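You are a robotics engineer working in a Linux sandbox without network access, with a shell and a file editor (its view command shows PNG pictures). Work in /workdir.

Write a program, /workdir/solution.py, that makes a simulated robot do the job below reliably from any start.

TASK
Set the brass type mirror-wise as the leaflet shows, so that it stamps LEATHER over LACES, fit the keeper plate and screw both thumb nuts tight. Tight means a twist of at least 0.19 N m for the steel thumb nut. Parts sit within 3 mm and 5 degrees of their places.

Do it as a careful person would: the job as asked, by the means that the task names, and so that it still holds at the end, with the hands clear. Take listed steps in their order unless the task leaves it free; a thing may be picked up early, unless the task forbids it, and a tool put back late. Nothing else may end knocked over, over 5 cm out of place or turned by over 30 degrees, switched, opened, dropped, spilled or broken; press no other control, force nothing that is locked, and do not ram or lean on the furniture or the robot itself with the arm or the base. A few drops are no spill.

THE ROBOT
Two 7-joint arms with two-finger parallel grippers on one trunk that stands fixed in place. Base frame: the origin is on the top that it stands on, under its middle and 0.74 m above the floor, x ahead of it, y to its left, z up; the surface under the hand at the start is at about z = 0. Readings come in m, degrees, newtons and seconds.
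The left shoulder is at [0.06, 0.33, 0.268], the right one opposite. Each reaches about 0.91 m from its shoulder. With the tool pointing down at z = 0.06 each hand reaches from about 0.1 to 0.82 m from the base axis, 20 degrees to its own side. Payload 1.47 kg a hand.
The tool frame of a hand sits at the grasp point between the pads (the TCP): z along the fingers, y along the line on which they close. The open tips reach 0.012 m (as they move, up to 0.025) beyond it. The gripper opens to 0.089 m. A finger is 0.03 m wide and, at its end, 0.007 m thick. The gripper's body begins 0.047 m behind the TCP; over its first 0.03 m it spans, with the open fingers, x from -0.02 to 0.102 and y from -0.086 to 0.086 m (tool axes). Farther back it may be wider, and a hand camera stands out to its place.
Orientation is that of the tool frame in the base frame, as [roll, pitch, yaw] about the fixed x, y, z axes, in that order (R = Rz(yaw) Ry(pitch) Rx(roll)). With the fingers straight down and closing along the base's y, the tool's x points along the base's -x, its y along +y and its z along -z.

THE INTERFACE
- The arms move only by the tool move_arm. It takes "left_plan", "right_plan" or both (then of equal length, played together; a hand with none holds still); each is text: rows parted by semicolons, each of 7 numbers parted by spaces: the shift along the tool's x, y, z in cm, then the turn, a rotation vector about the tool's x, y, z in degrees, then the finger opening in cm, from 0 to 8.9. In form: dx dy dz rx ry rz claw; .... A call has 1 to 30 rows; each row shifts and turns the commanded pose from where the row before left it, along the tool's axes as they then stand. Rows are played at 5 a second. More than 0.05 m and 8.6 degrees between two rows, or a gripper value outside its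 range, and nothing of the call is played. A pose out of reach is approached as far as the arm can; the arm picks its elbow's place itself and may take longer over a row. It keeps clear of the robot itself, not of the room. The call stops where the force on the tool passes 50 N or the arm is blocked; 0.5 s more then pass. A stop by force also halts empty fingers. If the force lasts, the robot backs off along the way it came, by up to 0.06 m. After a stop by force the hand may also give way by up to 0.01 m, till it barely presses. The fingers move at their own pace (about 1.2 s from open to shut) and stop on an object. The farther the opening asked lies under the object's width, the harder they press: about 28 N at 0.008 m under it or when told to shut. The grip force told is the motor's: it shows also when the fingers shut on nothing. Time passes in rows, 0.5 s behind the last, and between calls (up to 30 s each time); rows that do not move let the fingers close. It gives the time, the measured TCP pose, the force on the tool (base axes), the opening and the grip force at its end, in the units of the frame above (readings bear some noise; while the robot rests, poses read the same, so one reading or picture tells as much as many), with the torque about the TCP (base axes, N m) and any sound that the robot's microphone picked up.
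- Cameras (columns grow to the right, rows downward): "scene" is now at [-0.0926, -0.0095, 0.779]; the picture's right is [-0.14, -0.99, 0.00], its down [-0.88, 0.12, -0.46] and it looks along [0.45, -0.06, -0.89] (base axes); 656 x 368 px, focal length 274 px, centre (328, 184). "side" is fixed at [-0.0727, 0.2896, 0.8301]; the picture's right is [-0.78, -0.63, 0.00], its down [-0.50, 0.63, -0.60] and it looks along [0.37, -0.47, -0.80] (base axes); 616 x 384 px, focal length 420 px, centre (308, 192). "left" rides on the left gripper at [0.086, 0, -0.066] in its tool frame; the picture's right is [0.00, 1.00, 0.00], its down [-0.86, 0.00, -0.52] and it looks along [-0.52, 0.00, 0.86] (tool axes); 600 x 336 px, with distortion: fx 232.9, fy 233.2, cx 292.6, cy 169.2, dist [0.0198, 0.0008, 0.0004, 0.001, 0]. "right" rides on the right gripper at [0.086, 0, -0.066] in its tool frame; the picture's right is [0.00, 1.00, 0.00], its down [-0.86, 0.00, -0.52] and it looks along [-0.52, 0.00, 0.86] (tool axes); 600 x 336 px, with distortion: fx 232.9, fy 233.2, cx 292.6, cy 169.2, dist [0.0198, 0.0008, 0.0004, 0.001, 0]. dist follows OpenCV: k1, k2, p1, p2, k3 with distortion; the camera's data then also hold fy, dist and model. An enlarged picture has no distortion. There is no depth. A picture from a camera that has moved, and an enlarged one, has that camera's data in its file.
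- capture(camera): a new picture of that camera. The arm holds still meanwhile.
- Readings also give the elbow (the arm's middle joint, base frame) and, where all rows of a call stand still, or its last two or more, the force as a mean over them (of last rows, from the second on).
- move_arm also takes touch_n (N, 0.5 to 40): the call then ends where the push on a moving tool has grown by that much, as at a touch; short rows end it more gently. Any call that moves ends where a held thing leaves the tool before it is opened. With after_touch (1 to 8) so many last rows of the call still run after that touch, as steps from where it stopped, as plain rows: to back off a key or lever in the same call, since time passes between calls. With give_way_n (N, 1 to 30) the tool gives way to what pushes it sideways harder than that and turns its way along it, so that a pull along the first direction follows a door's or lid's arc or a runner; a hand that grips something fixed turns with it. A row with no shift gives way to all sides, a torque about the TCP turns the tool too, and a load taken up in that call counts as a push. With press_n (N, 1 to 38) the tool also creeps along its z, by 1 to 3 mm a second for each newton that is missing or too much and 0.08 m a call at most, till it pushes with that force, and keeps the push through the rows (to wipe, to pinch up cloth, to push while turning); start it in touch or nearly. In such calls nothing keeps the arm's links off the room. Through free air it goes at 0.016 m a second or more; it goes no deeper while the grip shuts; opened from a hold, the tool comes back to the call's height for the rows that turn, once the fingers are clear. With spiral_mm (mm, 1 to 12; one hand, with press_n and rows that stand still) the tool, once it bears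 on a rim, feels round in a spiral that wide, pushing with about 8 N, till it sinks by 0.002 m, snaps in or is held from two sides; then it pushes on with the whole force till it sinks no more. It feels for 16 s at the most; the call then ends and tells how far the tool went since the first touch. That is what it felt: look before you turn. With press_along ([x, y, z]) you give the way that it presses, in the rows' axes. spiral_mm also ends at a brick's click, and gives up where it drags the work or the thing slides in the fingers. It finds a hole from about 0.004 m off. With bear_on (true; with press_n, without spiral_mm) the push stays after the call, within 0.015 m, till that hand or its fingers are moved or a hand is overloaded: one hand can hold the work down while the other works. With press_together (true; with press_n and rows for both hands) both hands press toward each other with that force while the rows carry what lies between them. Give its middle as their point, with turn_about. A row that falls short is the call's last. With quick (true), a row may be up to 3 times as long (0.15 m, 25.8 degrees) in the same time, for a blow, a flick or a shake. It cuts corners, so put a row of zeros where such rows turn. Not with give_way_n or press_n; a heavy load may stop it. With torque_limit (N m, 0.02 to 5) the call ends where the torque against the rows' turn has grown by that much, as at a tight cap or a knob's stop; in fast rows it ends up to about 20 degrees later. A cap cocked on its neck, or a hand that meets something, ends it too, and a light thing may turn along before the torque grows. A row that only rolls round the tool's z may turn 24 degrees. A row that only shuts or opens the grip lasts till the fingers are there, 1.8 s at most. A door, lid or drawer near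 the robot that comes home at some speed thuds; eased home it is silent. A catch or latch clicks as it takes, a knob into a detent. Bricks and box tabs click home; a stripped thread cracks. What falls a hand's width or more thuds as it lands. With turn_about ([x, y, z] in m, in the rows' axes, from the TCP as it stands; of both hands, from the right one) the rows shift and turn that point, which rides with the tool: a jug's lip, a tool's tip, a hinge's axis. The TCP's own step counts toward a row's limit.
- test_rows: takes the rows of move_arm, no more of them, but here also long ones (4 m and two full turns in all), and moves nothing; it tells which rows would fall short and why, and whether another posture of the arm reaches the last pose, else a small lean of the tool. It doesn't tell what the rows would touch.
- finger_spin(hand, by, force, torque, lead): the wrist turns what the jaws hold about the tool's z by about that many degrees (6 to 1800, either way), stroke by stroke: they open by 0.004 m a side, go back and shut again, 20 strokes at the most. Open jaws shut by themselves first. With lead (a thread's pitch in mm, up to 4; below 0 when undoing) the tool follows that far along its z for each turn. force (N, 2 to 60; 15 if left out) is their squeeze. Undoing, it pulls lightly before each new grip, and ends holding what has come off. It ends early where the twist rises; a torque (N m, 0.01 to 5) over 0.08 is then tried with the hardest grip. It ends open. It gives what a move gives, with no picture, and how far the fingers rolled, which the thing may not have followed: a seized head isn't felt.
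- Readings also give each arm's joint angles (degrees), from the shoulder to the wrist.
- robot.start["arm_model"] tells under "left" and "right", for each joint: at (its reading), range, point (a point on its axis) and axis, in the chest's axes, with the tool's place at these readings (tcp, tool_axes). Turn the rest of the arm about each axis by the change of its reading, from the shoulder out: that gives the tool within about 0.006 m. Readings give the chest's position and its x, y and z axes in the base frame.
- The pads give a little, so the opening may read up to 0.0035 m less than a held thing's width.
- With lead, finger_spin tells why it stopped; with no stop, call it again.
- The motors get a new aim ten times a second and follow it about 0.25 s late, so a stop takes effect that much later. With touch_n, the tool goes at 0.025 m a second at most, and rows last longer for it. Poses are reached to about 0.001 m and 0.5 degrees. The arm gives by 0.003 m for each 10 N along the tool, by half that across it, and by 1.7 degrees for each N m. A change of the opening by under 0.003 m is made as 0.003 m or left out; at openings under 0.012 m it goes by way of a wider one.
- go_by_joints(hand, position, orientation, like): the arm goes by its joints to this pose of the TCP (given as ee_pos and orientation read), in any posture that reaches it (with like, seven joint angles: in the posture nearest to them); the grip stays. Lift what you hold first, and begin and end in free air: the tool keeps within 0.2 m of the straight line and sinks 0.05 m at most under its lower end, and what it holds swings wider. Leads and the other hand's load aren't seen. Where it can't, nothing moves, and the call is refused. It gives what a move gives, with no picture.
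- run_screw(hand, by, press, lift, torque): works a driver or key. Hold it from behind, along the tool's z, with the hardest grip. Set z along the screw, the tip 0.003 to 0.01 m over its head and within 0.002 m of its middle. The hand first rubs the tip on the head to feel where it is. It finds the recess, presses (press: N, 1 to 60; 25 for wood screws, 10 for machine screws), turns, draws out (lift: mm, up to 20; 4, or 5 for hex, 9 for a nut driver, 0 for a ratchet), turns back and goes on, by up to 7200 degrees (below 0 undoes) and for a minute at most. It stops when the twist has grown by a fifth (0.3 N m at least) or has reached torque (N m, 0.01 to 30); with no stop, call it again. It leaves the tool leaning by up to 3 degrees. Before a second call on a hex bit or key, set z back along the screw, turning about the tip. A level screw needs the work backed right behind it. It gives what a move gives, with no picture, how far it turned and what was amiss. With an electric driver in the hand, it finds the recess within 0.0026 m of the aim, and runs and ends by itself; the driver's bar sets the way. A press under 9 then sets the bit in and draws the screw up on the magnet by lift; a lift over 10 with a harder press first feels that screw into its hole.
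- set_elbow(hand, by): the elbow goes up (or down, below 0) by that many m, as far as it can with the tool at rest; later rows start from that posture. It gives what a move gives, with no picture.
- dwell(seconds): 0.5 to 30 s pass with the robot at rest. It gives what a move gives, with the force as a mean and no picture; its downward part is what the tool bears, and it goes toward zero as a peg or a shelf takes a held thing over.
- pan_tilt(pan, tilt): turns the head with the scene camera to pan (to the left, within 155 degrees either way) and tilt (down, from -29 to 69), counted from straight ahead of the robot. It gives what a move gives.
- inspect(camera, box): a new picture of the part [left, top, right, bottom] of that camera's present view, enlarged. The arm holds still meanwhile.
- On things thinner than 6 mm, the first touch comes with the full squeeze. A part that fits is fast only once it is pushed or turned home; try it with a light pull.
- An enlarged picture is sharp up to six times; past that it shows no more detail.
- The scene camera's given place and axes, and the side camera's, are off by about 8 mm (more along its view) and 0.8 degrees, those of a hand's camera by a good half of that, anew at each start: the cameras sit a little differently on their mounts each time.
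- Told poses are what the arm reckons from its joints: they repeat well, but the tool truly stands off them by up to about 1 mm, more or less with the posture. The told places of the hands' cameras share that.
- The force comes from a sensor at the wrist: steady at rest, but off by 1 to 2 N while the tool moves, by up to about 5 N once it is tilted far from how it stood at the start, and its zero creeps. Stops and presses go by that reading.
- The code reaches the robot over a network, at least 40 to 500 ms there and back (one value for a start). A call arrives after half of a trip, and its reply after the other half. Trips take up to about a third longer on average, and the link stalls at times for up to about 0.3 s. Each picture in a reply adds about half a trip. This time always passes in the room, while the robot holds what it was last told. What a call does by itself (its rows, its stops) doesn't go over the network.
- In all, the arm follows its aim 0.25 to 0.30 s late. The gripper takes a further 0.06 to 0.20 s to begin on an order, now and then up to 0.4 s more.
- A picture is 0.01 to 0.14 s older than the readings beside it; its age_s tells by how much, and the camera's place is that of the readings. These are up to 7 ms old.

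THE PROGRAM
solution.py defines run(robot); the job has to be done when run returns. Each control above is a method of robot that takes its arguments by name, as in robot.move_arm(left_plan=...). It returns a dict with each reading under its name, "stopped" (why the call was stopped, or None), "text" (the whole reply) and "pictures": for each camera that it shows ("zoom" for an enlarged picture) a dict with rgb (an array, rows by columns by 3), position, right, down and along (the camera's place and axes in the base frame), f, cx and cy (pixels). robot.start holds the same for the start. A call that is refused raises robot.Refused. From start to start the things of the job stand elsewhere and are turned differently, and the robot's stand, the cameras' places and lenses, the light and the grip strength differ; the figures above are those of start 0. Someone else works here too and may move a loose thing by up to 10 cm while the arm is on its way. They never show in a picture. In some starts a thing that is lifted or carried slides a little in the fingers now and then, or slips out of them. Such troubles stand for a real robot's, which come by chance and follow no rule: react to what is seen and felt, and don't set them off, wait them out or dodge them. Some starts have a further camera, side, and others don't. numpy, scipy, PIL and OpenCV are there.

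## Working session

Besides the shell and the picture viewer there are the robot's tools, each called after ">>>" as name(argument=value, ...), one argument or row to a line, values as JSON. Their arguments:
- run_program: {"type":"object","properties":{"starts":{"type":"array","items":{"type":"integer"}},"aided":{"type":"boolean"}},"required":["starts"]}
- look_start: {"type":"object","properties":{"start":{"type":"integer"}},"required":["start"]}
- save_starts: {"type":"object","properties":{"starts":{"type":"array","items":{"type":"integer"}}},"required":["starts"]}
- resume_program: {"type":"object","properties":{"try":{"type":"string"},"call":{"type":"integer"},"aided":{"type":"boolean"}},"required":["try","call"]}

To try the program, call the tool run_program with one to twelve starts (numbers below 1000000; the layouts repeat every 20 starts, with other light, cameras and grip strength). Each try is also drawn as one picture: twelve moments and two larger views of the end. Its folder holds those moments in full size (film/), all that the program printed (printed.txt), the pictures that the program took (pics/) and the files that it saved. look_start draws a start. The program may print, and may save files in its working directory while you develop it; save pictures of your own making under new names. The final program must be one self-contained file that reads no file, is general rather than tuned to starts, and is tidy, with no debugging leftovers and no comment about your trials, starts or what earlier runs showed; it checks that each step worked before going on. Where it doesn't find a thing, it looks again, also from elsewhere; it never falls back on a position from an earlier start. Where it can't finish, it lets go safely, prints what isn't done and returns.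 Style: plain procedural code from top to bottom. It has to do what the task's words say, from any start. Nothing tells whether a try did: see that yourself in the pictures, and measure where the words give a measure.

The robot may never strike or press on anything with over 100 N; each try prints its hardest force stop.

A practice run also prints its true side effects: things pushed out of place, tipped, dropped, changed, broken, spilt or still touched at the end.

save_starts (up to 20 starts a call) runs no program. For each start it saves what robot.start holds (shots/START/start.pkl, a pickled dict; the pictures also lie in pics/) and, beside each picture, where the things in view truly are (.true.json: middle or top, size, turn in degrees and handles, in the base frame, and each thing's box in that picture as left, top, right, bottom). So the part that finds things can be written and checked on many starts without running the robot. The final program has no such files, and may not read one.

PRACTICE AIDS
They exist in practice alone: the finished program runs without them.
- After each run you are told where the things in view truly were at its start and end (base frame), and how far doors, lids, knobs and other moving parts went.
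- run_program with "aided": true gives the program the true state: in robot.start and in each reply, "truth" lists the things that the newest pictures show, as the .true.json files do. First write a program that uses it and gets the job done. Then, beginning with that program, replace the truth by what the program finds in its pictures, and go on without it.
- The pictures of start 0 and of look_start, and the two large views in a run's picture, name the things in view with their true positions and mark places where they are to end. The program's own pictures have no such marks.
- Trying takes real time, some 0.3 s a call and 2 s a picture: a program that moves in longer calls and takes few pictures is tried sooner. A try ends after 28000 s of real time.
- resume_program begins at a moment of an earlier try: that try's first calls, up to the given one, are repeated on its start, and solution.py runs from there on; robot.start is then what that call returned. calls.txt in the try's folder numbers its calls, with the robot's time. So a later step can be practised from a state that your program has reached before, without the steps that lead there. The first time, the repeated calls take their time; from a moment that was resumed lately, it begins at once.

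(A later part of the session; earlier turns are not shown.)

```bash
cd /workdir; mkdir -p dev; cat > dev/base.py <<'EOF'
import numpy as np, cv2, pickle
from scipy.spatial.transform import Rotation as Rot
def rot(rpy): return Rot.from_euler('xyz', rpy, degrees=True).as_matrix()
def down(yaw=0, tilt=0):
    return Rot.from_euler('z', yaw, degrees=True).as_matrix() @ np.diag([-1.,1,-1]) @ Rot.from_euler('y', tilt, degrees=True).as_matrix()
class S: pass
def init(robot):
    S.robot=robot; S.r=robot.start
    S.cmd={h:(np.array(S.r[h+'_ee_pos']),rot(S.r[h+'_orientation'])) for h in ('left','right')}
    S.grip={h:min(8.9,S.r[h+'_grip_width']*100) for h in ('left','right')}
def rows(h,p,R,g,step=0.04,ang=8):
    p0,R0=S.cmd[h]; p=np.array(p,float)
    rv=Rot.from_matrix(R0.T@R).as_rotvec()
    n=int(max(1,np.ceil(np.linalg.norm(p-p0)/step),np.ceil(np.degrees(np.linalg.norm(rv))/ang)))
    out=[];Rc=R0
    for i in range(n):
        d=Rc.T@(p-p0)/n*100
        out.append(' '.join(f'{v:.4f}' for v in [*d,*np.degrees(rv/n),g]))
        Rc=Rc@Rot.from_rotvec(rv/n).as_matrix()
    return out
def go(h,p,R,g=None,step=0.04,ang=8,**kw):
    if g is None: g=S.grip[h]
    rs=rows(h,p,R,g,step,ang)
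    for i in range(0,len(rs),30):
        S.r=S.robot.move_arm(**{h+'_plan':';'.join(rs[i:i+30])},**kw)
    S.cmd[h]=(np.array(p,float),R); S.grip[h]=g
    e=np.array(S.r[h+'_ee_pos'])-p
    print(h,'t',S.r['t'],'err',np.round(e*1000,1),'rot',np.round(np.degrees(Rot.from_matrix(R.T@rot(S.r[h+'_orientation'])).as_rotvec()),2),'F',S.r[h+'_contact_force'],'w',S.r[h+'_grip_width'],S.r['stopped'],list(S.r['pictures']))
    return S.r
def project(pic,P):
    d=np.asarray(P,float)-pic['position']
    z=d@pic['along']
    return np.stack([pic['cx']+pic['f']*(d@pic['right'])/z,pic['cy']+pic.get('fy',pic['f'])*(d@pic['down'])/z],-1)
def zoom(cam,pic,P,w):
    u,v=project(pic,P); H,W=pic['rgb'].shape[:2]; h=w*H/W
    return S.robot.inspect(camera=cam,box=[int(max(0,u-w/2)),int(max(0,v-h/2)),int(min(W,u+w/2)),int(min(H,v+h/2))])
EOF
cat dev/base.py > solution.py; cat >> solution.py <<'EOF'
def run(robot):
    init(robot)
    print(robot.start.get('truth'))
    r=go('left',[0.36,0.3,0.3],down())
    print(r['text'])
    r=robot.inspect(camera='scene',box=[240,20,390,145]); print(r['text']); print({k:(v if k!='rgb' else v.shape) for k,v in r['pictures']['zoom'].items()})
    r=robot.inspect(camera='scene',box=[245,45,310,95])
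    r=robot.inspect(camera='scene',box=[305,40,380,90])
    r=robot.inspect(camera='scene',box=[250,85,320,135])
    r=robot.inspect(camera='scene',box=[310,80,380,130])
    r=robot.inspect(camera='scene',box=[270,140,380,230])
    r=go('right',[0.36,-0.035,0.17],down(0,0))
    r=robot.capture(camera='right'); print(r['text'])
    r=robot.inspect(camera='right',box=[150,0,450,168]);print({k:(v if k!='rgb' else v.shape) for k,v in r['pictures']['zoom'].items()})
    r=go('right',[0.42,-0.035,0.15],down(0,-25))
    r=robot.capture(camera='right')
    r=robot.inspect(camera='right',box=[150,50,450,218])
    r=go('right',[0.36,-0.035,0.2],down(0,25))
    r=robot.capture(camera='right')
    r=robot.inspect(camera='right',box=[150,50,450,218])
EOF
```

```text
(no output)
```

>>> run_program(
  starts=[0],
  aided=true,
)

```text
start 0: the program ran to its end; ended at 14 s after 16 calls; force stops 0; side effects: none; picture: runs/002_start0/film.png
truly, at the start (base frame, m): type holder middle [0.339, -0.035, 0.029], turned -90.0 degrees; letter l block middle [0.475, -0.017, 0.011], turned -85.0 degrees; letter e block middle [0.354, 0.164, 0.026], turned 150.0 degrees; letter a block middle [0.263, -0.234, 0.026], turned 61.0 degrees; letter t block middle [0.214, 0.131, 0.026], turned -136.0 degrees; letter h block middle [0.456, -0.093, 0.012], turned -15.0 degrees; letter e block middle [0.459, 0.088, 0.012], turned -25.0 degrees; letter r block middle [0.357, -0.196, 0.026], turned 64.0 degrees; letter l block middle [0.215, 0.247, 0.026], turned 60.0 degrees; letter a block middle [0.328, -0.241, 0.026], turned -13.0 degrees; letter c block middle [0.46, 0.151, 0.012], turned 28.0 degrees; letter e block middle [0.304, -0.286, 0.026], turned -170.0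 degrees; letter s block middle [0.443, 0.046, 0.026], turned 72.0 degrees; blue keeper plate middle [0.2, -0.035, 0.024], turned -90.0 degrees; steel thumb nut middle [0.266, 0.224, 0.019], turned -47.0 degrees; steel thumb nut middle [0.361, -0.305, 0.019], turned -8.0 degrees
truly, at the end (base frame, m): type holder middle [0.339, -0.035, 0.029], turned -90.0 degrees; letter l block middle [0.475, -0.017, 0.011], turned -85.0 degrees; letter e block middle [0.354, 0.164, 0.026], turned 150.0 degrees; letter a block middle [0.263, -0.234, 0.026], turned 61.0 degrees; letter t block middle [0.214, 0.131, 0.026], turned -136.0 degrees; letter h block middle [0.456, -0.093, 0.012], turned -15.0 degrees; letter e block middle [0.459, 0.088, 0.012], turned -25.0 degrees; letter r block middle [0.357, -0.196, 0.026], turned 64.0 degrees; letter l block middle [0.215, 0.247, 0.026], turned 60.0 degrees; letter a block middle [0.328, -0.241, 0.026], turned -13.0 degrees; letter c block middle [0.46, 0.151, 0.012], turned 28.0 degrees; letter e block middle [0.304, -0.286, 0.026], turned -170.0 degrees; letter s block middle [0.443, 0.046, 0.026], turned 72.0 degrees; blue keeper plate middle [0.2, -0.035, 0.024], turned -90.0 degrees; steel thumb nut middle [0.266, 0.224, 0.019], turned -47.0 degrees; steel thumb nut middle [0.361, -0.305, 0.019], turned -8.0 degrees
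z': [0.0, 0.025]}, {'name': 'letter e block', 'centre': [0.304, -0.286, 0.026], 'size': [0.016, 0.023, 0.024], 'yaw': -170.0, 'tilt': 0, 'foot_top_z': [0.014, 0.039]}, {'name': 'letter s block', 'centre': [0.443, 0.046, 0.026], 'size': [0.016, 0.023, 0.024], 'yaw': 72.0, 'tilt': 0, 'foot_top_z': [0.014, 0.039]}, {'name': 'blue keeper plate', 'centre': [0.2, -0.035, 0.024], 'size': [0.204, 0.06, 0.004], 'yaw': -90.0, 'tilt': 0, 'foot_top_z': [0.022, 0.026]}, {'name': 'steel thumb nut', 'centre': [0.266, 0.224, 0.019], 'size': [0.025, 0.025, 0.01], 'yaw': -47.0, 'tilt': 0, 'foot_top_z': [0.014, 0.024]}, {'name': 'steel thumb nut', 'centre': [0.361, -0.305, 0.019], 'size': [0.025, 0.025, 0.01], 'yaw': -8.0, 'tilt': 0, 'foot_top_z': [0.014, 0.024]}]
left t 2.7 err [ 0.6 -0.1 -0.6] rot [ 0.  -0.  -0.1] F [0.1, -0.4, -0.1] w 0.0888 None []
t: 2.7
left_ee_pos: [0.3606, 0.2999, 0.2994]
left_orientation: [-180.0, 0.0, -179.9]
left_contact_force: [0.1, -0.4, -0.1]
left_ft_torque: [0.05, 0.01, -0.01]
left_grip_width: 0.0888
left_finger_force: 0.0
left_joint angles: [31.9, -37.6, -19.5, 136.1, -11.9, 80.0, -161.6]
left_elbow: [-0.049, 0.4189, 0.53]
right_ee_pos: [0.3405, -0.3139, 0.3553]
right_orientation: [-180.0, 0.1, 180.0]
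right_contact_force: [0.0, 0.0, 0.1]
right_ft_torque: [0.0, 0.0, 0.0]
right_grip_width: 0.0888
right_finger_force: 0.1
right_joint angles: [65.5, -53.2, -34.9, 127.0, -27.8, 99.5, -142.1]
right_elbow: [0.001, -0.533, 0.4779]
left joints allow a turn about the tool's z of: [90.0, -360.0]
chest position: [-0.0, 0.0001, 0.2681]
chest axes: [[1.0, 0.0, 0.0], [0.0, 1.0, 0.0], [0.0, 0.0, 1.0]]
head pan, tilt: [-8.0, 62.9]
2.94 times; it has an f, cx and cy of its own
{'position': array([-0.0926, -0.0095,  0.779 ]), 'right': array([-0.1398, -0.9902,  0.    ]), 'down': array([-0.8811,  0.1244, -0.4562]), 'along': array([ 0.4517, -0.0638, -0.8899]), 'f': 806.5, 'cx': 366.3, 'cy': 482.8, 'age_s': 0.123, 'rgb': (368, 656, 3)}
right t 7.7 err [-0.3 -0.4 -0.1] rot [ 0.3  0.1 -0.1] F [0.0, -0.1, 0.4] w 0.0888 None []
taken
{'position': array([ 0.2727, -0.0359,  0.2353]), 'right': array([-0.0019,  1.    ,  0.    ]), 'down': array([0.8559, 0.0016, 0.5172]), 'along': array([ 0.5172,  0.001 , -0.8559]), 'f': 465.3, 'cx': 286.0, 'cy': 334.2, 'age_s': 0.098, 'rgb': (332, 600, 3)}
right t 10.1 err [-0.1 -0.5 -0.5] rot [ 0.02 -0.1  -0.18] F [0.1, 1.1, 0.6] w 0.0888 None []
right t 13.2 err [-0.2  0.4 -0.1] rot [ 0.04  0.   -0.09] F [0.2, -1.0, -1.0] w 0.0888 None []
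```

```bash
cd /workdir; ls -R runs/002_start0; cat runs/002_start0/calls.txt | cut -c1-250
```

```text
runs/002_start0:
calls.txt
film
film.png
pics
printed.txt
solution.py

runs/002_start0/film:
00_0s.png
01_0s.png
02_8s.png
03_8s.png
04_8s.png
05_8s.png
06_13s.png
07_13s.png
08_13s.png
09_13s.png
10_14s.png
11_14s.png

runs/002_start0/pics:
000_left.json
000_left.png
000_right.json
000_right.png
000_scene.json
000_scene.png
000_side.json
000_side.png
002_zoom.json
002_zoom.png
003_zoom.json
003_zoom.png
004_zoom.json
004_zoom.png
005_zoom.json
005_zoom.png
006_zoom.json
006_zoom.png
007_zoom.json
007_zoom.png
010_right.json
010_right.png
011_zoom.json
011_zoom.png
013_right.json
013_right.png
014_zoom.json
014_zoom.png
017_right.json
017_right.png
018_zoom.json
018_zoom.png
1 2.7 s move_arm
2 3.0 s inspect
3 3.4 s inspect
4 3.8 s inspect
5 4.2 s inspect
6 4.5 s inspect
7 5.0 s inspect
8 7.7 s move_arm
9 7.9 s capture
10 8.3 s inspect
11 10.1 s move_arm
12 10.3 s capture
13 10.7 s inspect
14 13.2 s move_arm
15 13.5 s capture
16 13.9 s inspect
```

View /workdir/runs/002_start0/film.png

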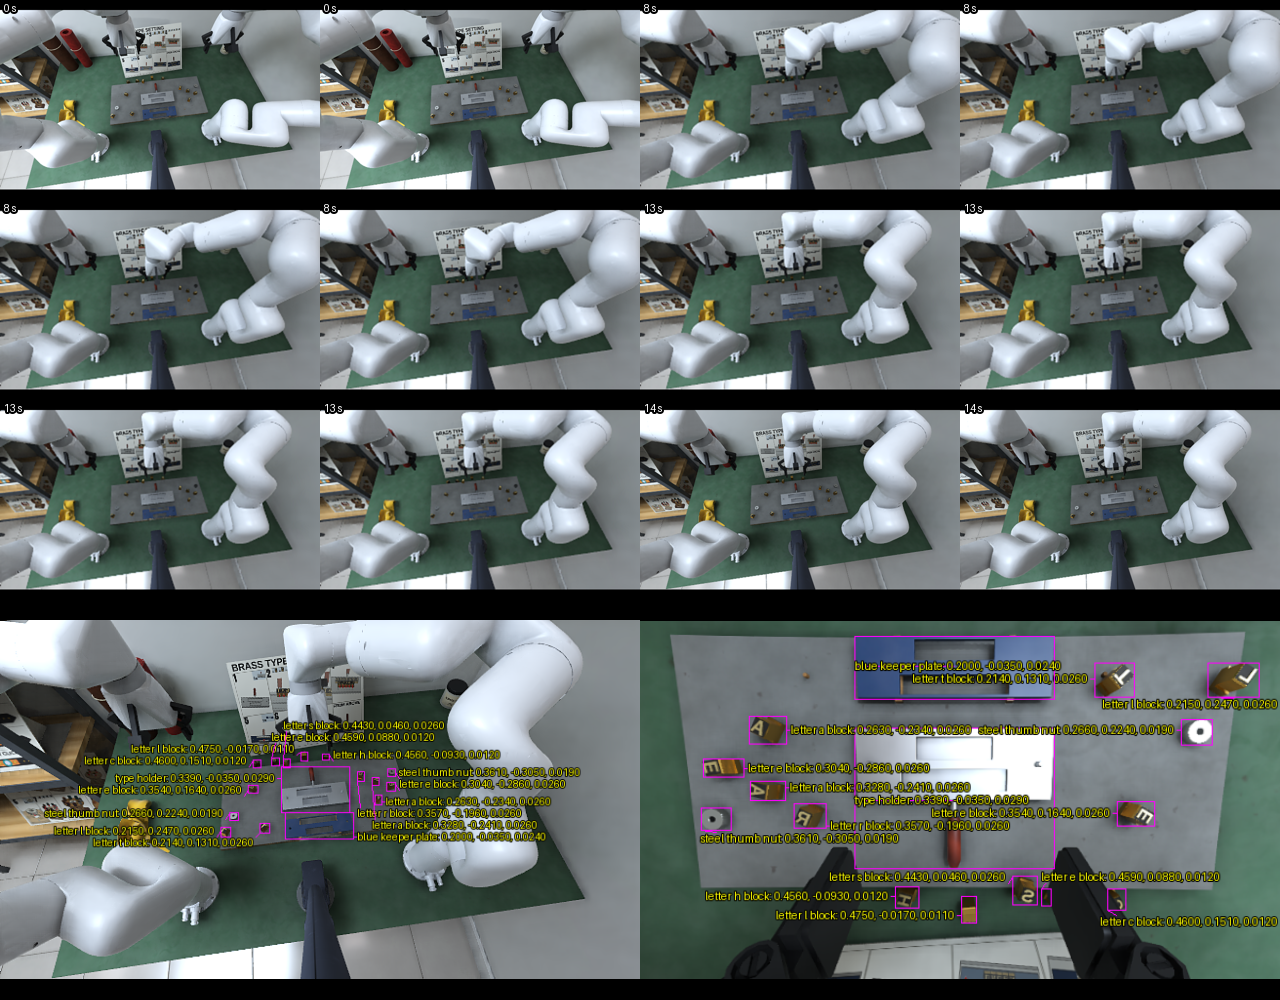

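```bash
cd /workdir; cat > dev/mont.py <<'EOF'
import sys,cv2,numpy as np
def mont(ims,cols,out,scale=1):
    ims=[cv2.imread(i) if isinstance(i,str) else i for i in ims]
    if scale!=1: ims=[cv2.resize(i,None,fx=scale,fy=scale,interpolation=cv2.INTER_CUBIC if scale>1 else cv2.INTER_AREA) for i in ims]
    H=max(i.shape[0] for i in ims);W=max(i.shape[1] for i in ims)
    n=(len(ims)+cols-1)//cols
    M=np.zeros((n*H,cols*W,3),np.uint8)
    for k,i in enumerate(ims):
        if i.ndim==2: i=cv2.cvtColor(i,cv2.COLOR_GRAY2BGR)
        M[k//cols*H:k//cols*H+i.shape[0],k%cols*W:k%cols*W+i.shape[1]]=i
    cv2.imwrite(out,M)
if __name__=='__main__':
    mont(sys.argv[4:],int(sys.argv[2]),sys.argv[1],float(sys.argv[3]))
EOF
P=runs/002_start0/pics; python3 dev/mont.py tmp/a.png 2 1.3 $P/00[2-7]_zoom.png;  python3 dev/mont.py tmp/b.png 2 1.3 $P/01*.png
```

```text
(no output)
```

View /workdir/tmp/a.png

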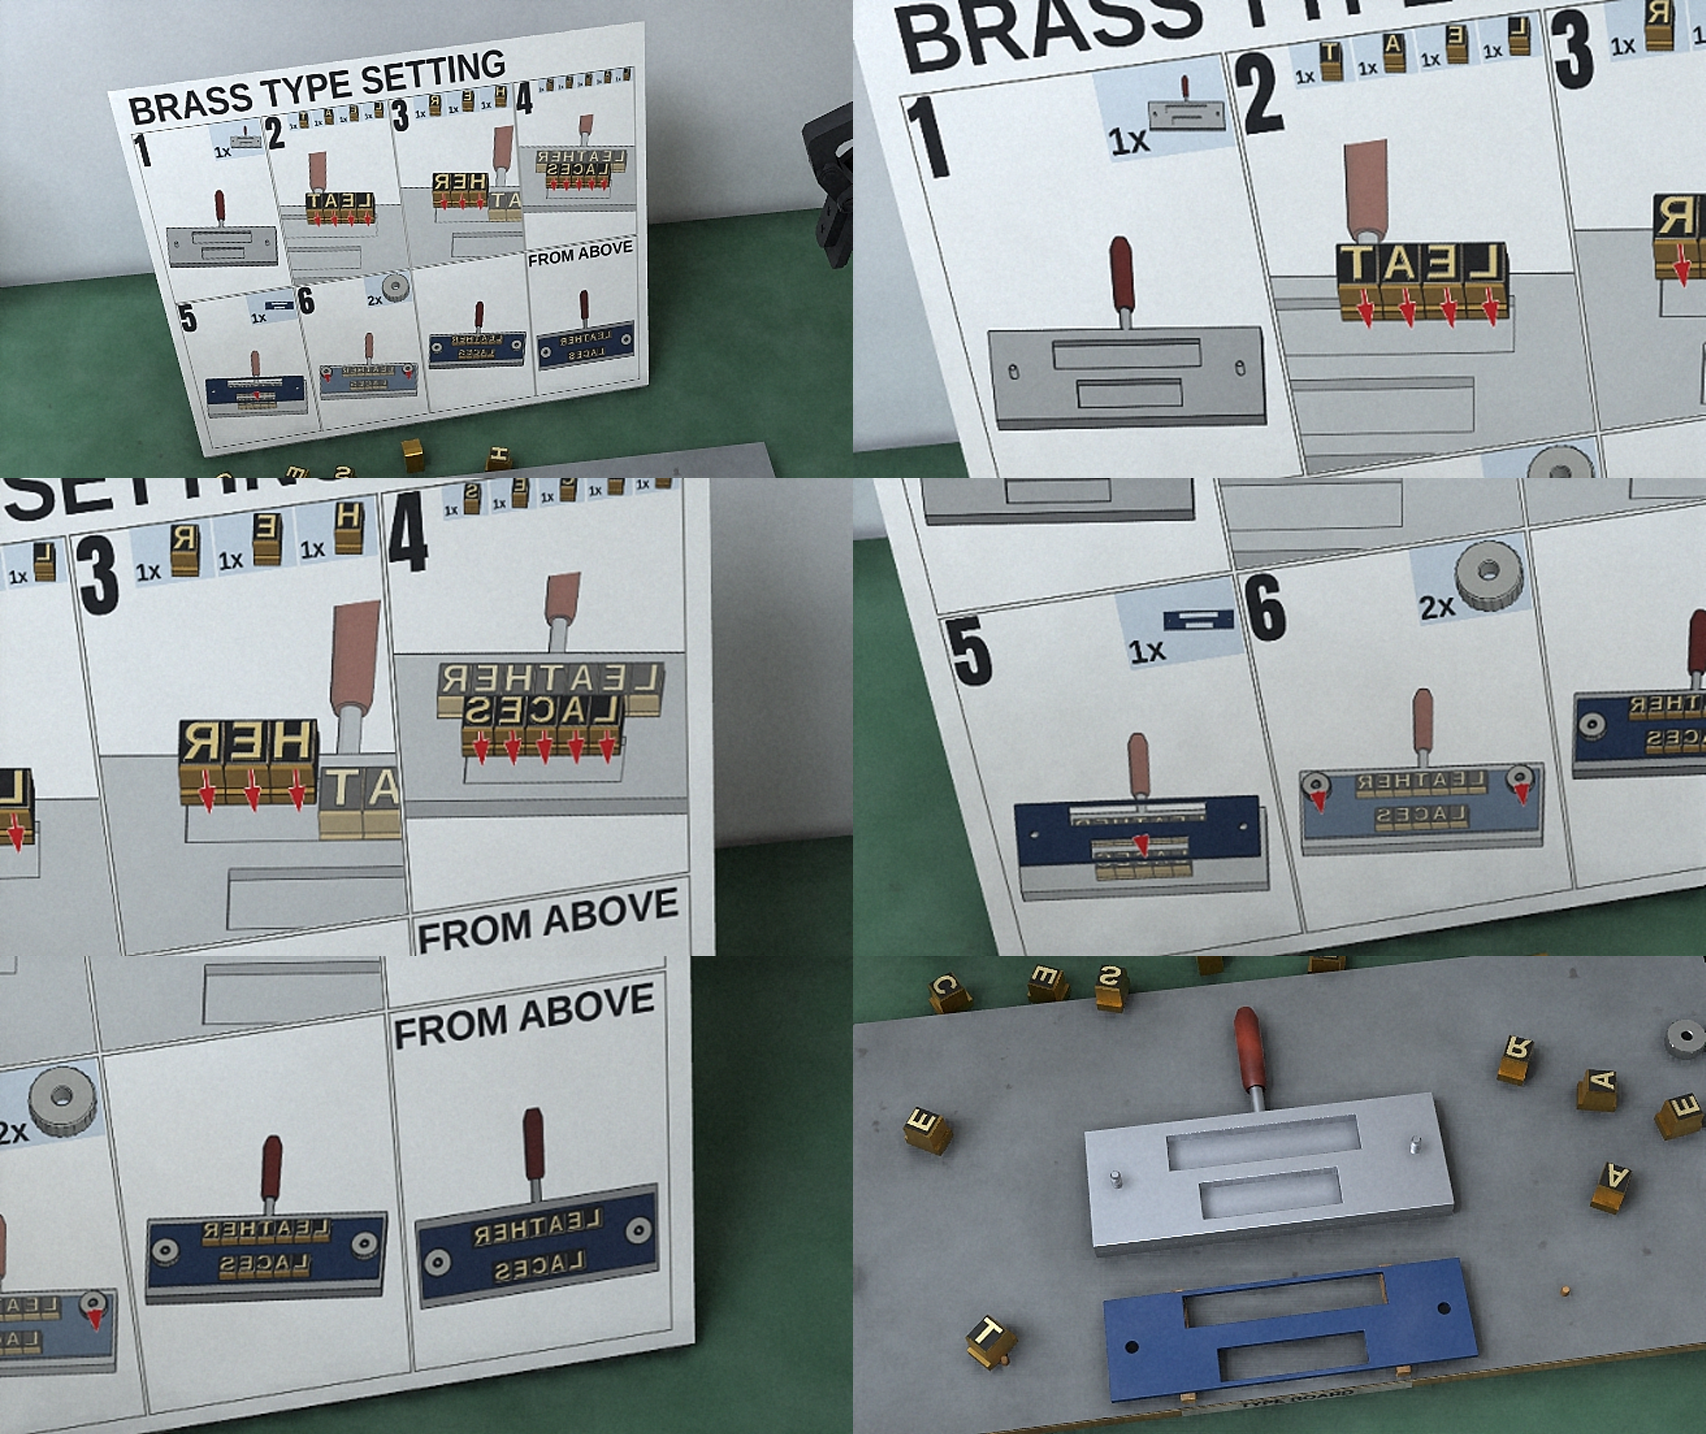

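View /workdir/tmp/b.png

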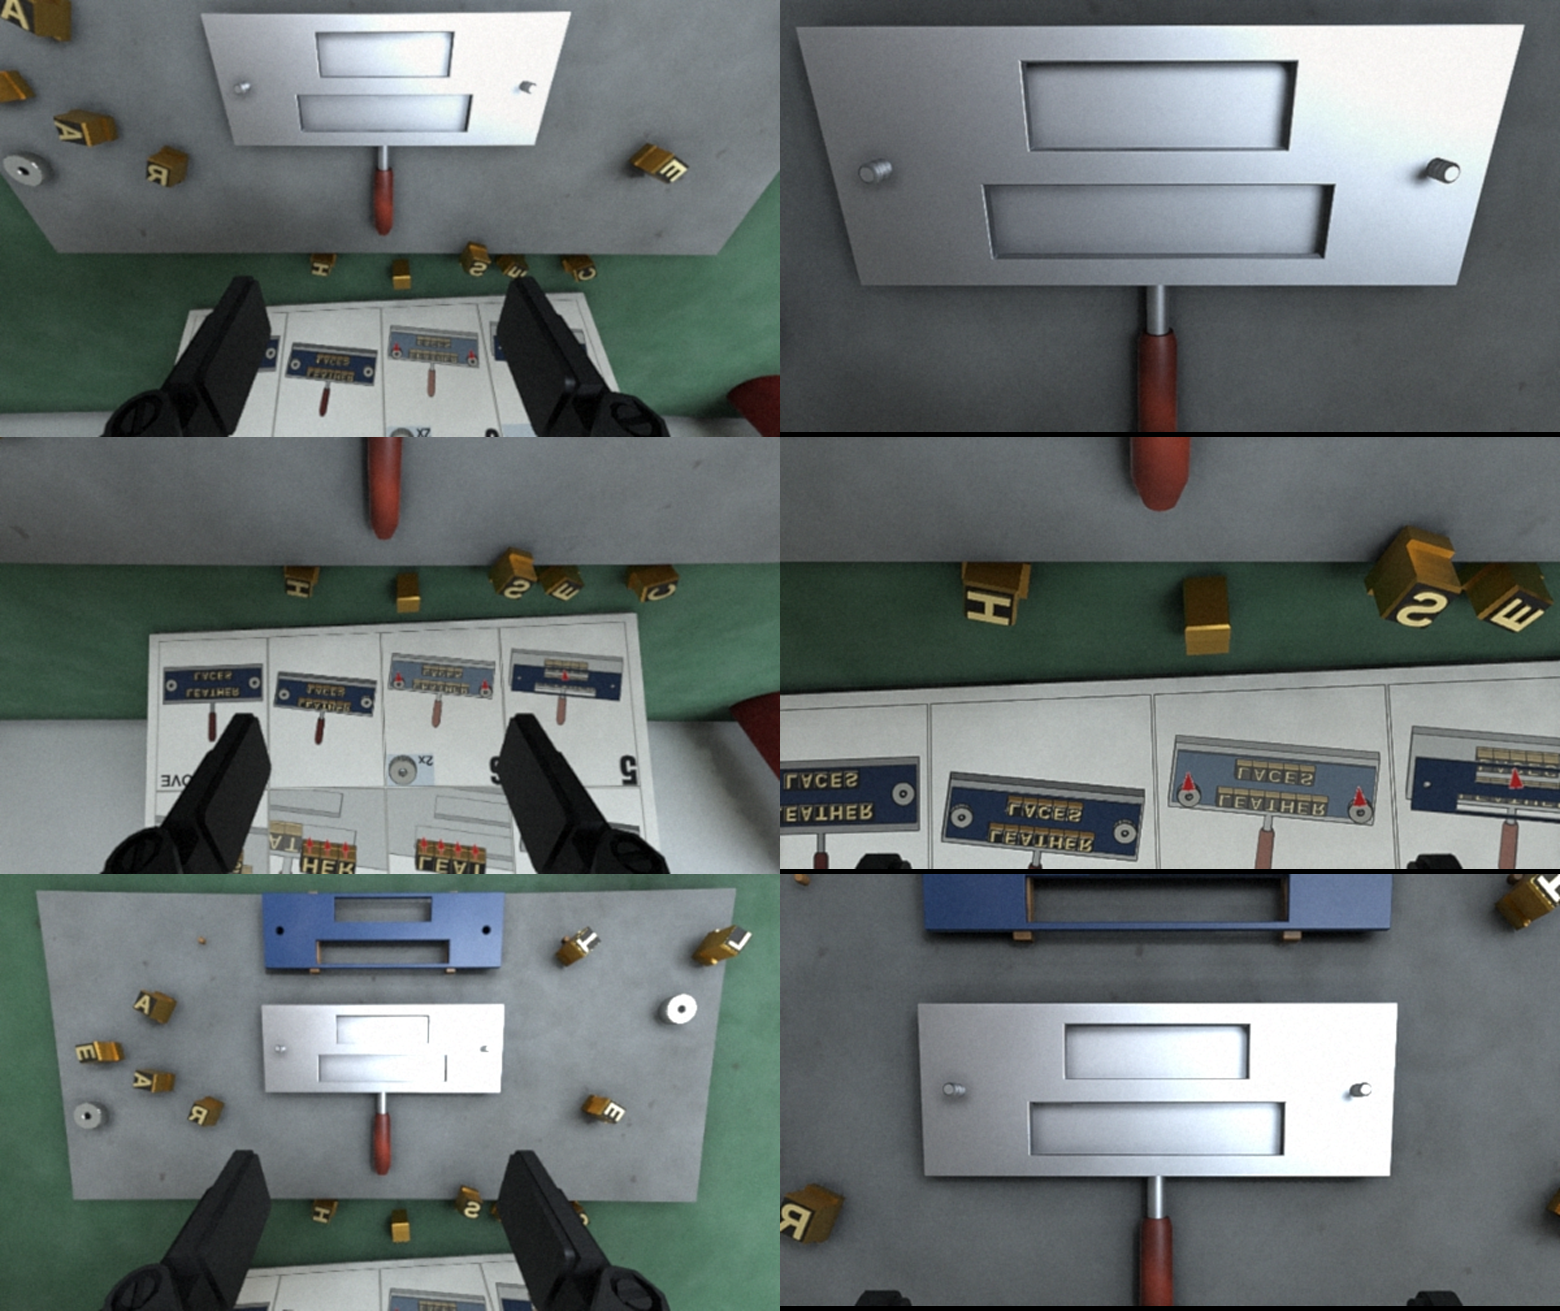

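```bash
cd /workdir; cat >> dev/base.py <<'EOF'
CAM=np.array([0.086,0,-0.066]); AL=np.array([-0.517,0,0.856])
def view(h,P,dist,yaw=0,tilt=0,g=None):
    R=down(yaw,tilt); c=np.array(P)-R@AL*dist
    p=c-R@CAM
    print('tcp',p.round(3))
    go(h,p,R,g)
def zc(h,w,du=0,dv=0):
    hh=w*336/600
    return S.robot.inspect(camera=h,box=[round(293+du-w/2),round(169+dv-hh/2),round(293+du+w/2),round(169+dv+hh/2)])
EOF
cat dev/base.py > solution.py; cat >> solution.py <<'EOF'
def run(robot):
    init(robot)
    r=go('left',[0.36,0.36,0.3],down())
    # straight down over things
    for P,w,d in [([0.303,-0.035,0.03],300,0.2),([0.303,-0.035,0.03],150,0.2),([0.303,-0.12,0.03],100,0.17),([0.303,0.05,0.03],100,0.17)]:
        view('right',P,d,0,31); zc('right',w)
    for P,w,d in [([0.2,-0.035,0.026],300,0.2),([0.2,-0.035,0.026],160,0.2),([0.328,-0.241,0.038],100,0.16),([0.361,-0.305,0.024],100,0.16),([0.357,-0.196,0.038],100,0.16)]:
        view('right',P,d,0,31); zc('right',w)
    for P,w,d,yaw,t in [([0.361,-0.305,0.02],100,0.17,0,-30),([0.328,-0.241,0.026],100,0.17,-13,-35),([0.328,-0.241,0.026],100,0.17,77,-35),([0.303,-0.12,0.03],100,0.17,0,-35),([0.303,-0.08,0.03],100,0.17,0,-15),([0.303,-0.08,0.03],100,0.17,60,-15),([0.22,-0.035,0.026],300,0.19,90,-25),([0.22,-0.1,0.026],150,0.19,90,-35)]:
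        view('right',P,d,yaw,t); zc('right',w)
EOF
```

```text
(no output)
```

>>> run_program(
  starts=[0],
)

```text
start 0: the program ran to its end; ended at 39 s after 35 calls; force stops 1, the hardest at 50 N; side effects: none; picture: runs/003_start0/film.png
truly, at the start (base frame, m): type holder middle [0.339, -0.035, 0.029], turned -90.0 degrees; letter l block middle [0.475, -0.017, 0.011], turned -85.0 degrees; letter e block middle [0.354, 0.164, 0.026], turned 150.0 degrees; letter a block middle [0.263, -0.234, 0.026], turned 61.0 degrees; letter t block middle [0.214, 0.131, 0.026], turned -136.0 degrees; letter h block middle [0.456, -0.093, 0.012], turned -15.0 degrees; letter e block middle [0.459, 0.088, 0.012], turned -25.0 degrees; letter r block middle [0.357, -0.196, 0.026], turned 64.0 degrees; letter l block middle [0.215, 0.247, 0.026], turned 60.0 degrees; letter a block middle [0.328, -0.241, 0.026], turned -13.0 degrees; letter c block middle [0.46, 0.151, 0.012], turned 28.0 degrees; letter e block middle [0.304, -0.286, 0.026], turned -170.0 degrees; letter s block middle [0.443, 0.046, 0.026], turned 72.0 degrees; blue keeper plate middle [0.2, -0.035, 0.024], turned -90.0 degrees; steel thumb nut middle [0.266, 0.224, 0.019], turned -47.0 degrees; steel thumb nut middle [0.361, -0.305, 0.019], turned -8.0 degrees
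truly, at the end (base frame, m): type holder middle [0.339, -0.035, 0.029], turned -90.0 degrees; letter l block middle [0.475, -0.017, 0.011], turned -85.0 degrees; letter e block middle [0.354, 0.164, 0.026], turned 150.0 degrees; letter a block middle [0.263, -0.234, 0.026], turned 61.0 degrees; letter t block middle [0.214, 0.131, 0.026], turned -136.0 degrees; letter h block middle [0.456, -0.093, 0.012], turned -15.0 degrees; letter e block middle [0.459, 0.088, 0.012], turned -25.0 degrees; letter r block middle [0.357, -0.196, 0.026], turned 64.0 degrees; letter l block middle [0.215, 0.247, 0.026], turned 60.0 degrees; letter a block middle [0.328, -0.241, 0.026], turned -13.0 degrees; letter c block middle [0.46, 0.151, 0.012], turned 28.0 degrees; letter e block middle [0.304, -0.286, 0.026], turned -170.0 degrees; letter s block middle [0.443, 0.046, 0.026], turned 72.0 degrees; blue keeper plate middle [0.2, -0.035, 0.024], turned -90.0 degrees; steel thumb nut middle [0.266, 0.224, 0.019], turned -47.0 degrees; steel thumb nut middle [0.361, -0.305, 0.019], turned -8.0 degrees
left t 2.3 err [ 0.3  1.  -0.4] rot [ 0.3 -0.1  0. ] F [0.0, 0.0, 0.1] w 0.0888 None []
tcp [ 0.342 -0.035  0.129]
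right t 4.9 err [ 0.2 -0.6 -0.4] rot [0.39 0.1  0.34] F [0.3, -0.7, -0.9] w 0.0888 None []
tcp [ 0.342 -0.035  0.129]
right t 6.3 err [ 0.2  0.  -0.5] rot [0.05 0.   0.09] F [0.3, -0.9, -0.8] w 0.0888 None []
tcp [ 0.342 -0.12   0.099]
right t 8.1 err [-0.4 -0.8 -0.7] rot [-0.1  0.1  0. ] F [0.1, -1.1, -1.0] w 0.0888 None []
tcp [0.342 0.05  0.099]
right t 10.3 err [-0.6 -0.4 -0.6] rot [0.25 0.   0.09] F [0.2, -0.9, -1.4] w 0.0888 None []
tcp [ 0.239 -0.035  0.125]
right t 12.2 err [-0.8 -0.6  0.1] rot [-0.15 -0.    0.09] F [-0.1, -1.1, -0.7] w 0.0888 None []
tcp [ 0.239 -0.035  0.125]
right t 13.6 err [-0.1 -0.1 -0. ] rot [0.05 0.   0.09] F [0.2, -0.8, -1.0] w 0.0888 None []
tcp [ 0.367 -0.241  0.097]
right t 16.2 err [-0.5  0.6 -0.1] rot [ 0.15  0.1  -0.09] F [0.2, -0.8, -1.2] w 0.0888 None []
tcp [ 0.4   -0.305  0.083]
right t 17.9 err [-0.3  1.   0.3] rot [ 0.1 -0.   0. ] F [0.1, -0.8, -1.1] w 0.0888 None []
tcp [ 0.396 -0.196  0.097]
right t 20.4 err [-0.5 -0.7 -0.2] rot [0.05 0.   0.09] F [0.2, -1.0, -1.1] w 0.0888 None []
tcp [ 0.32  -0.305  0.088]
right t 23.8 err [14.7 20.6  2. ] rot [ 0.06 11.6  -0.1 ] F [0.2, 0.6, 0.5] w 0.0888 None []
tcp [ 0.282 -0.23   0.09 ]
right t 25.2 err [ 48.4 -46.6   0.5] rot [ -5.21  16.13 -10.48] F [0.0, 0.6, 0.4] w 0.0888 None []
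tcp [ 0.317 -0.287  0.09 ]
right t 26.7 err [16.9  8.9  0.1] rot [33.12 13.52 67.32] F [-0.1, 0.7, 0.2] w 0.0888 None []
tcp [ 0.256 -0.12   0.094]
right t 29.9 err [218.5 -54.6 -41. ] rot [51.37 14.12 54.85] F [0.7, 0.8, -1.0] w 0.0888 None []
tcp [ 0.281 -0.08   0.106]
right t 31.9 err [ 234.5 -103.2  -53.1] rot [30.34 11.5  67.22] F [-0.9, -0.2, -0.4] w 0.0888 stopped in row 3 (right hand): the force on the tool passed its limit at 50 N (the readings are from after the stop); the commanded pose is now the measured one []
tcp [ 0.292 -0.099  0.106]
right t 34.7 err [ 209.2 -100.3  -47.8] rot [15.13 16.03 71.18] F [0.1, -0.2, -0.2] w 0.0888 None []
tcp [ 0.22  -0.087  0.108]
right t 36.6 err [272.  -40.  -49.2] rot [20.74 12.19 70.64] F [0.3, 0.1, 0.3] w 0.0888 None []
tcp [ 0.22  -0.165  0.098]
right t 38.3 err [197.2  16.2 -27.4] rot [32.48 11.76 66.33] F [0.1, 0.8, 0.3] w 0.0888 None []
```

```bash
cd /workdir; P=runs/003_start0/pics; ls $P | grep zoom.png | head -10 | sed "s#^#$P/#" | xargs python3 dev/mont.py tmp/a.png 2 1.3
```

```text
(no output)
```

View /workdir/tmp/a.png

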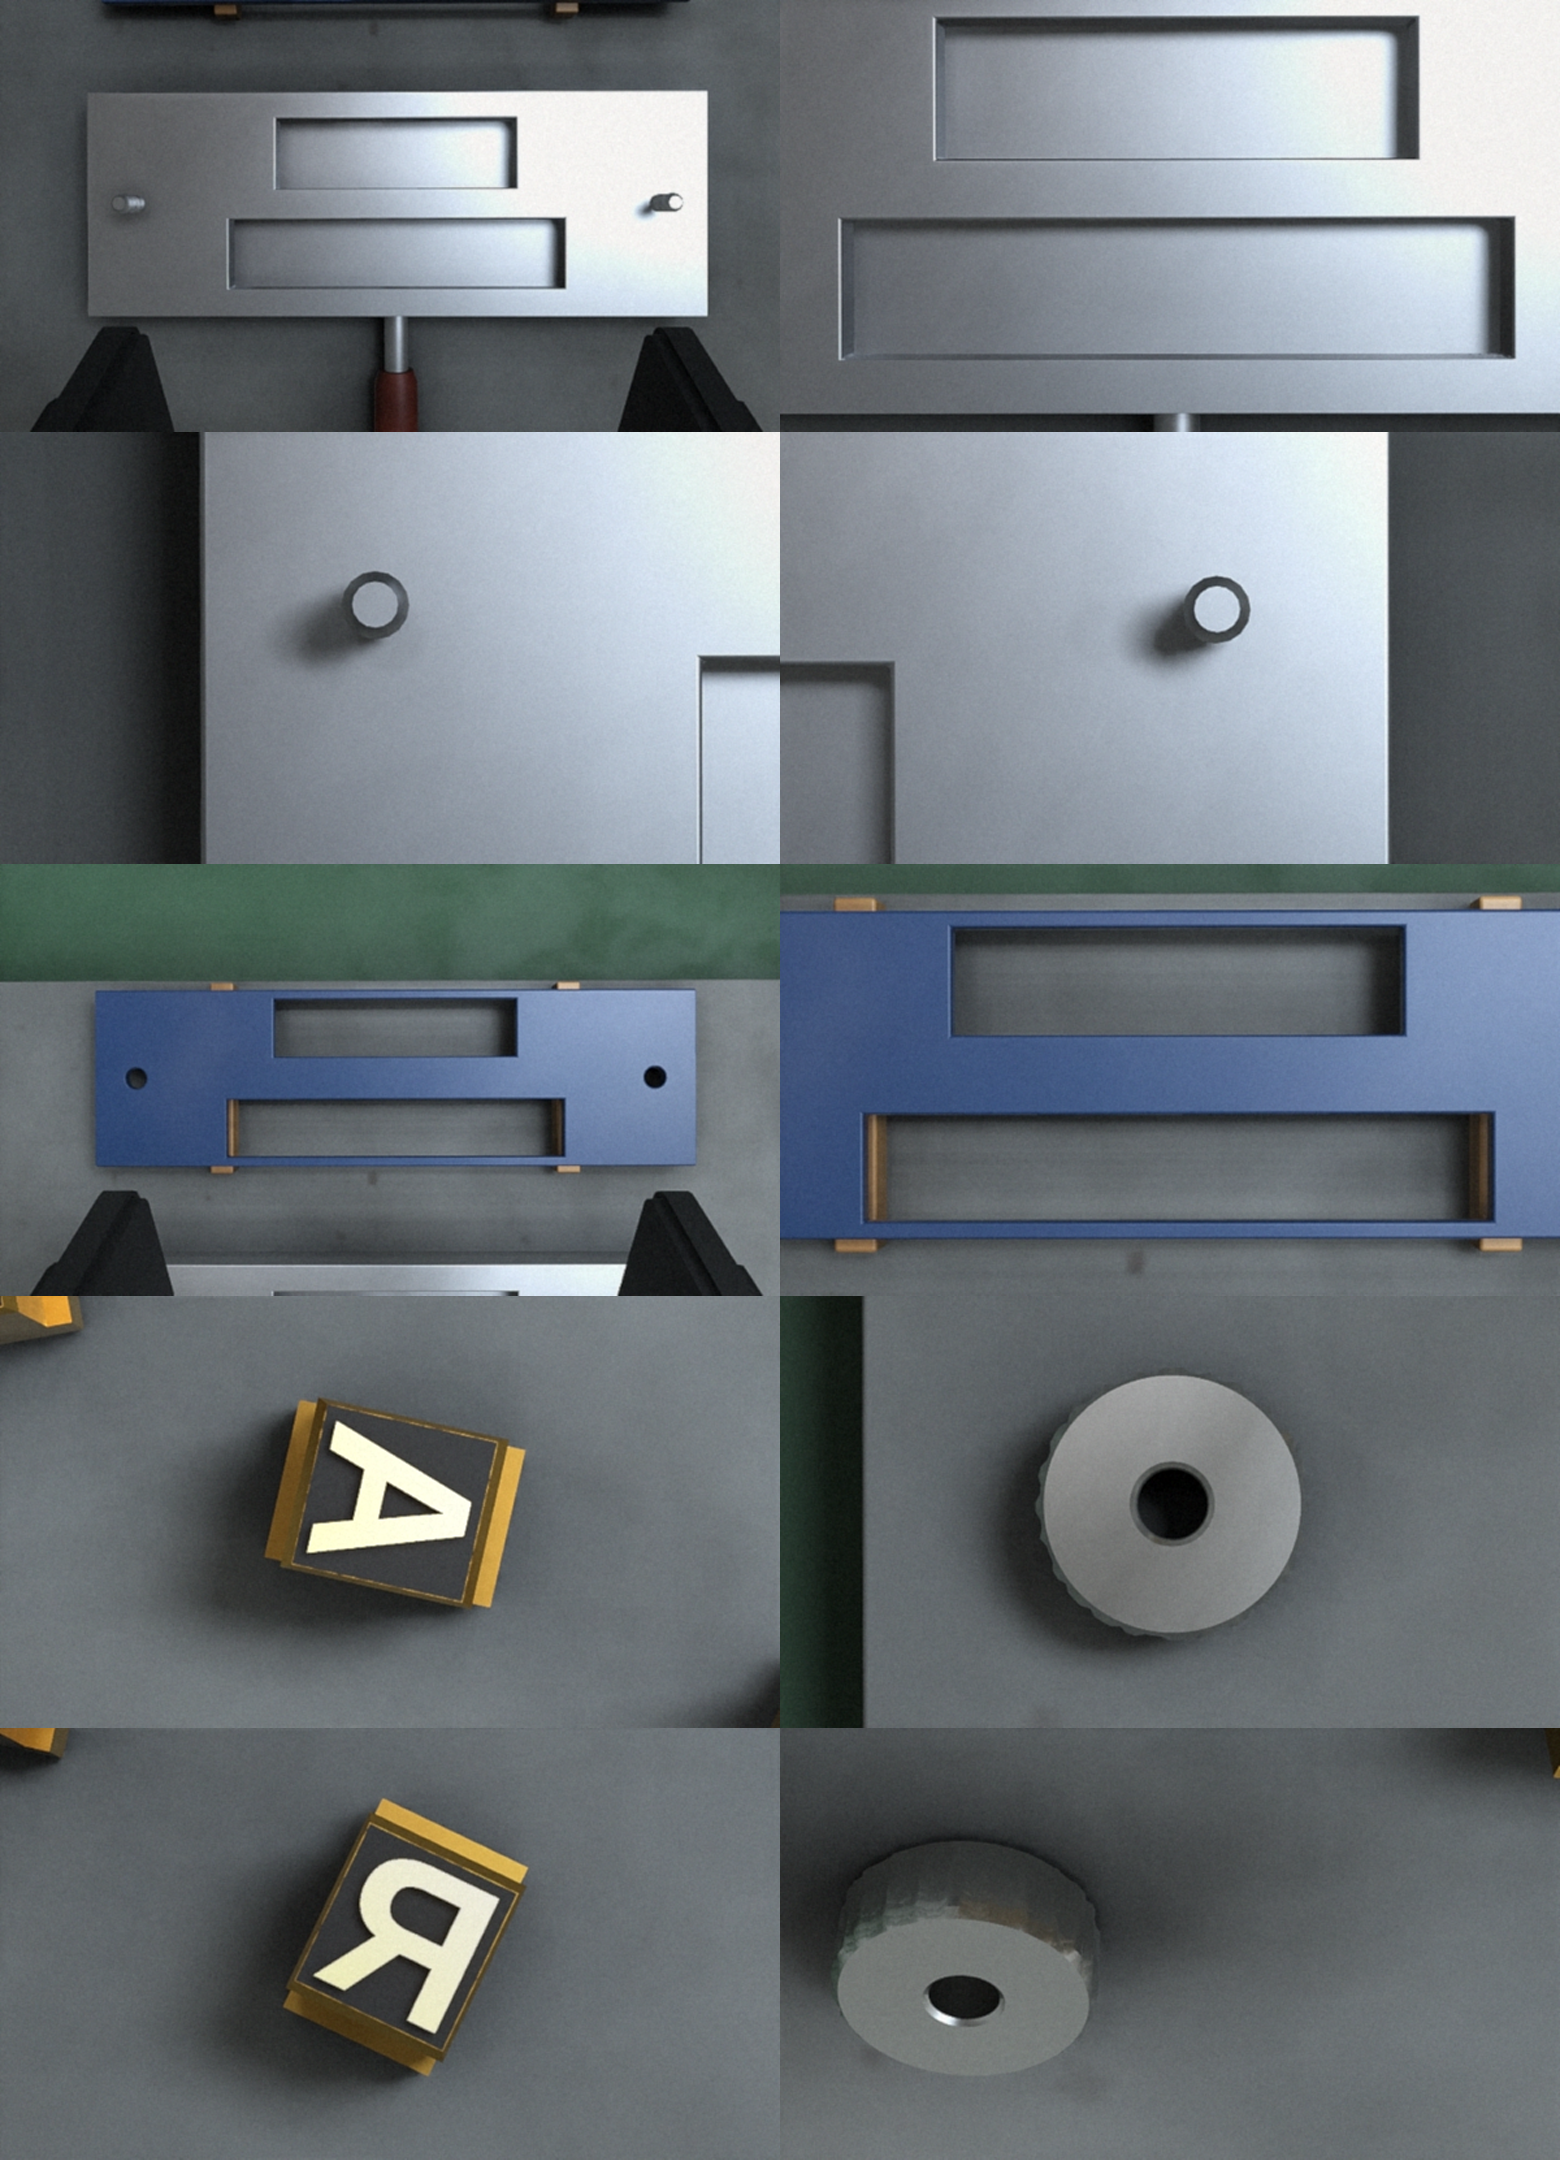

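```bash
cd /workdir; python3 - <<'EOF'
s=open('dev/base.py').read()
s=s.replace("""    e=np.array(S.r[h+'_ee_pos'])-p
""","""    e=np.array(S.r[h+'_ee_pos'])-p
    if S.r['stopped'] or np.linalg.norm(e)>0.004:
        S.cmd[h]=(np.array(S.r[h+'_ee_pos']),rot(S.r[h+'_orientation'])); print([l for l in S.r['text'].split('\\n') if not l.startswith(('left_','right_','chest','head'))])
""")
open('dev/base.py','w').write(s)
EOF
cat dev/base.py > solution.py; cat >> solution.py <<'EOF'
def test(h,p,R):
    rs=rows(h,p,R,8.9,step=1,ang=90)
    r=S.robot.test_rows(**{h+'_plan':';'.join(rs)}); print('TEST',{k:v for k,v in r.items() if k!='pictures'})
def run(robot):
    init(robot)
    test('right',[0.32,-0.305,0.088],down(0,-30))
    test('right',[0.32,-0.2,0.1],down(0,0))
    test('right',[0.32,-0.2,0.1],down(179,0))
    test('right',[0.32,-0.2,0.1],down(-179,0))
    go('left',[0.36,0.3,0.3],down())
    # side views of blocks with the right hand
    for P,w,d,yaw,t in [([0.357,-0.196,0.026],100,0.17,64,-35),([0.357,-0.196,0.026],100,0.17,64,-15),([0.303,-0.1,0.03],100,0.2,90,-25),([0.25,-0.06,0.03],200,0.25,90,-25),([0.475,-0.017,0.012],100,0.22,70,-15)]:
        view('right',P,d,yaw,t); zc('right',w)
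    go('right',[0.34,-0.1,0.25],down(0,0))
    # gripper seen by the other hand
    go('right',[0.36,-0.1,0.2],down(0,0))
    view('left',[0.36,-0.1,0.24],0.36,-90,-55)
    for g in (8.9,5.0,2.0,0):
        go('right',[0.36,-0.1,0.2],down(0,0),g); go('right',[0.36,-0.1,0.2],down(0,0),g)
        zc('left',200)
    robot.capture(camera='left')
    go('right',[0.36,-0.1,0.2],down(90,0),0)
    for g in (0,2.0,3.5,5.0,7.0,8.9):
        go('right',[0.36,-0.1,0.2],down(90,0),g); go('right',[0.36,-0.1,0.2],down(90,0),g)
        zc('left',200)
    robot.capture(camera='left')
    go('right',[0.36,-0.1,0.2],down(-90,0),2.0)
    zc('left',200)
EOF
```

```text
(no output)
```

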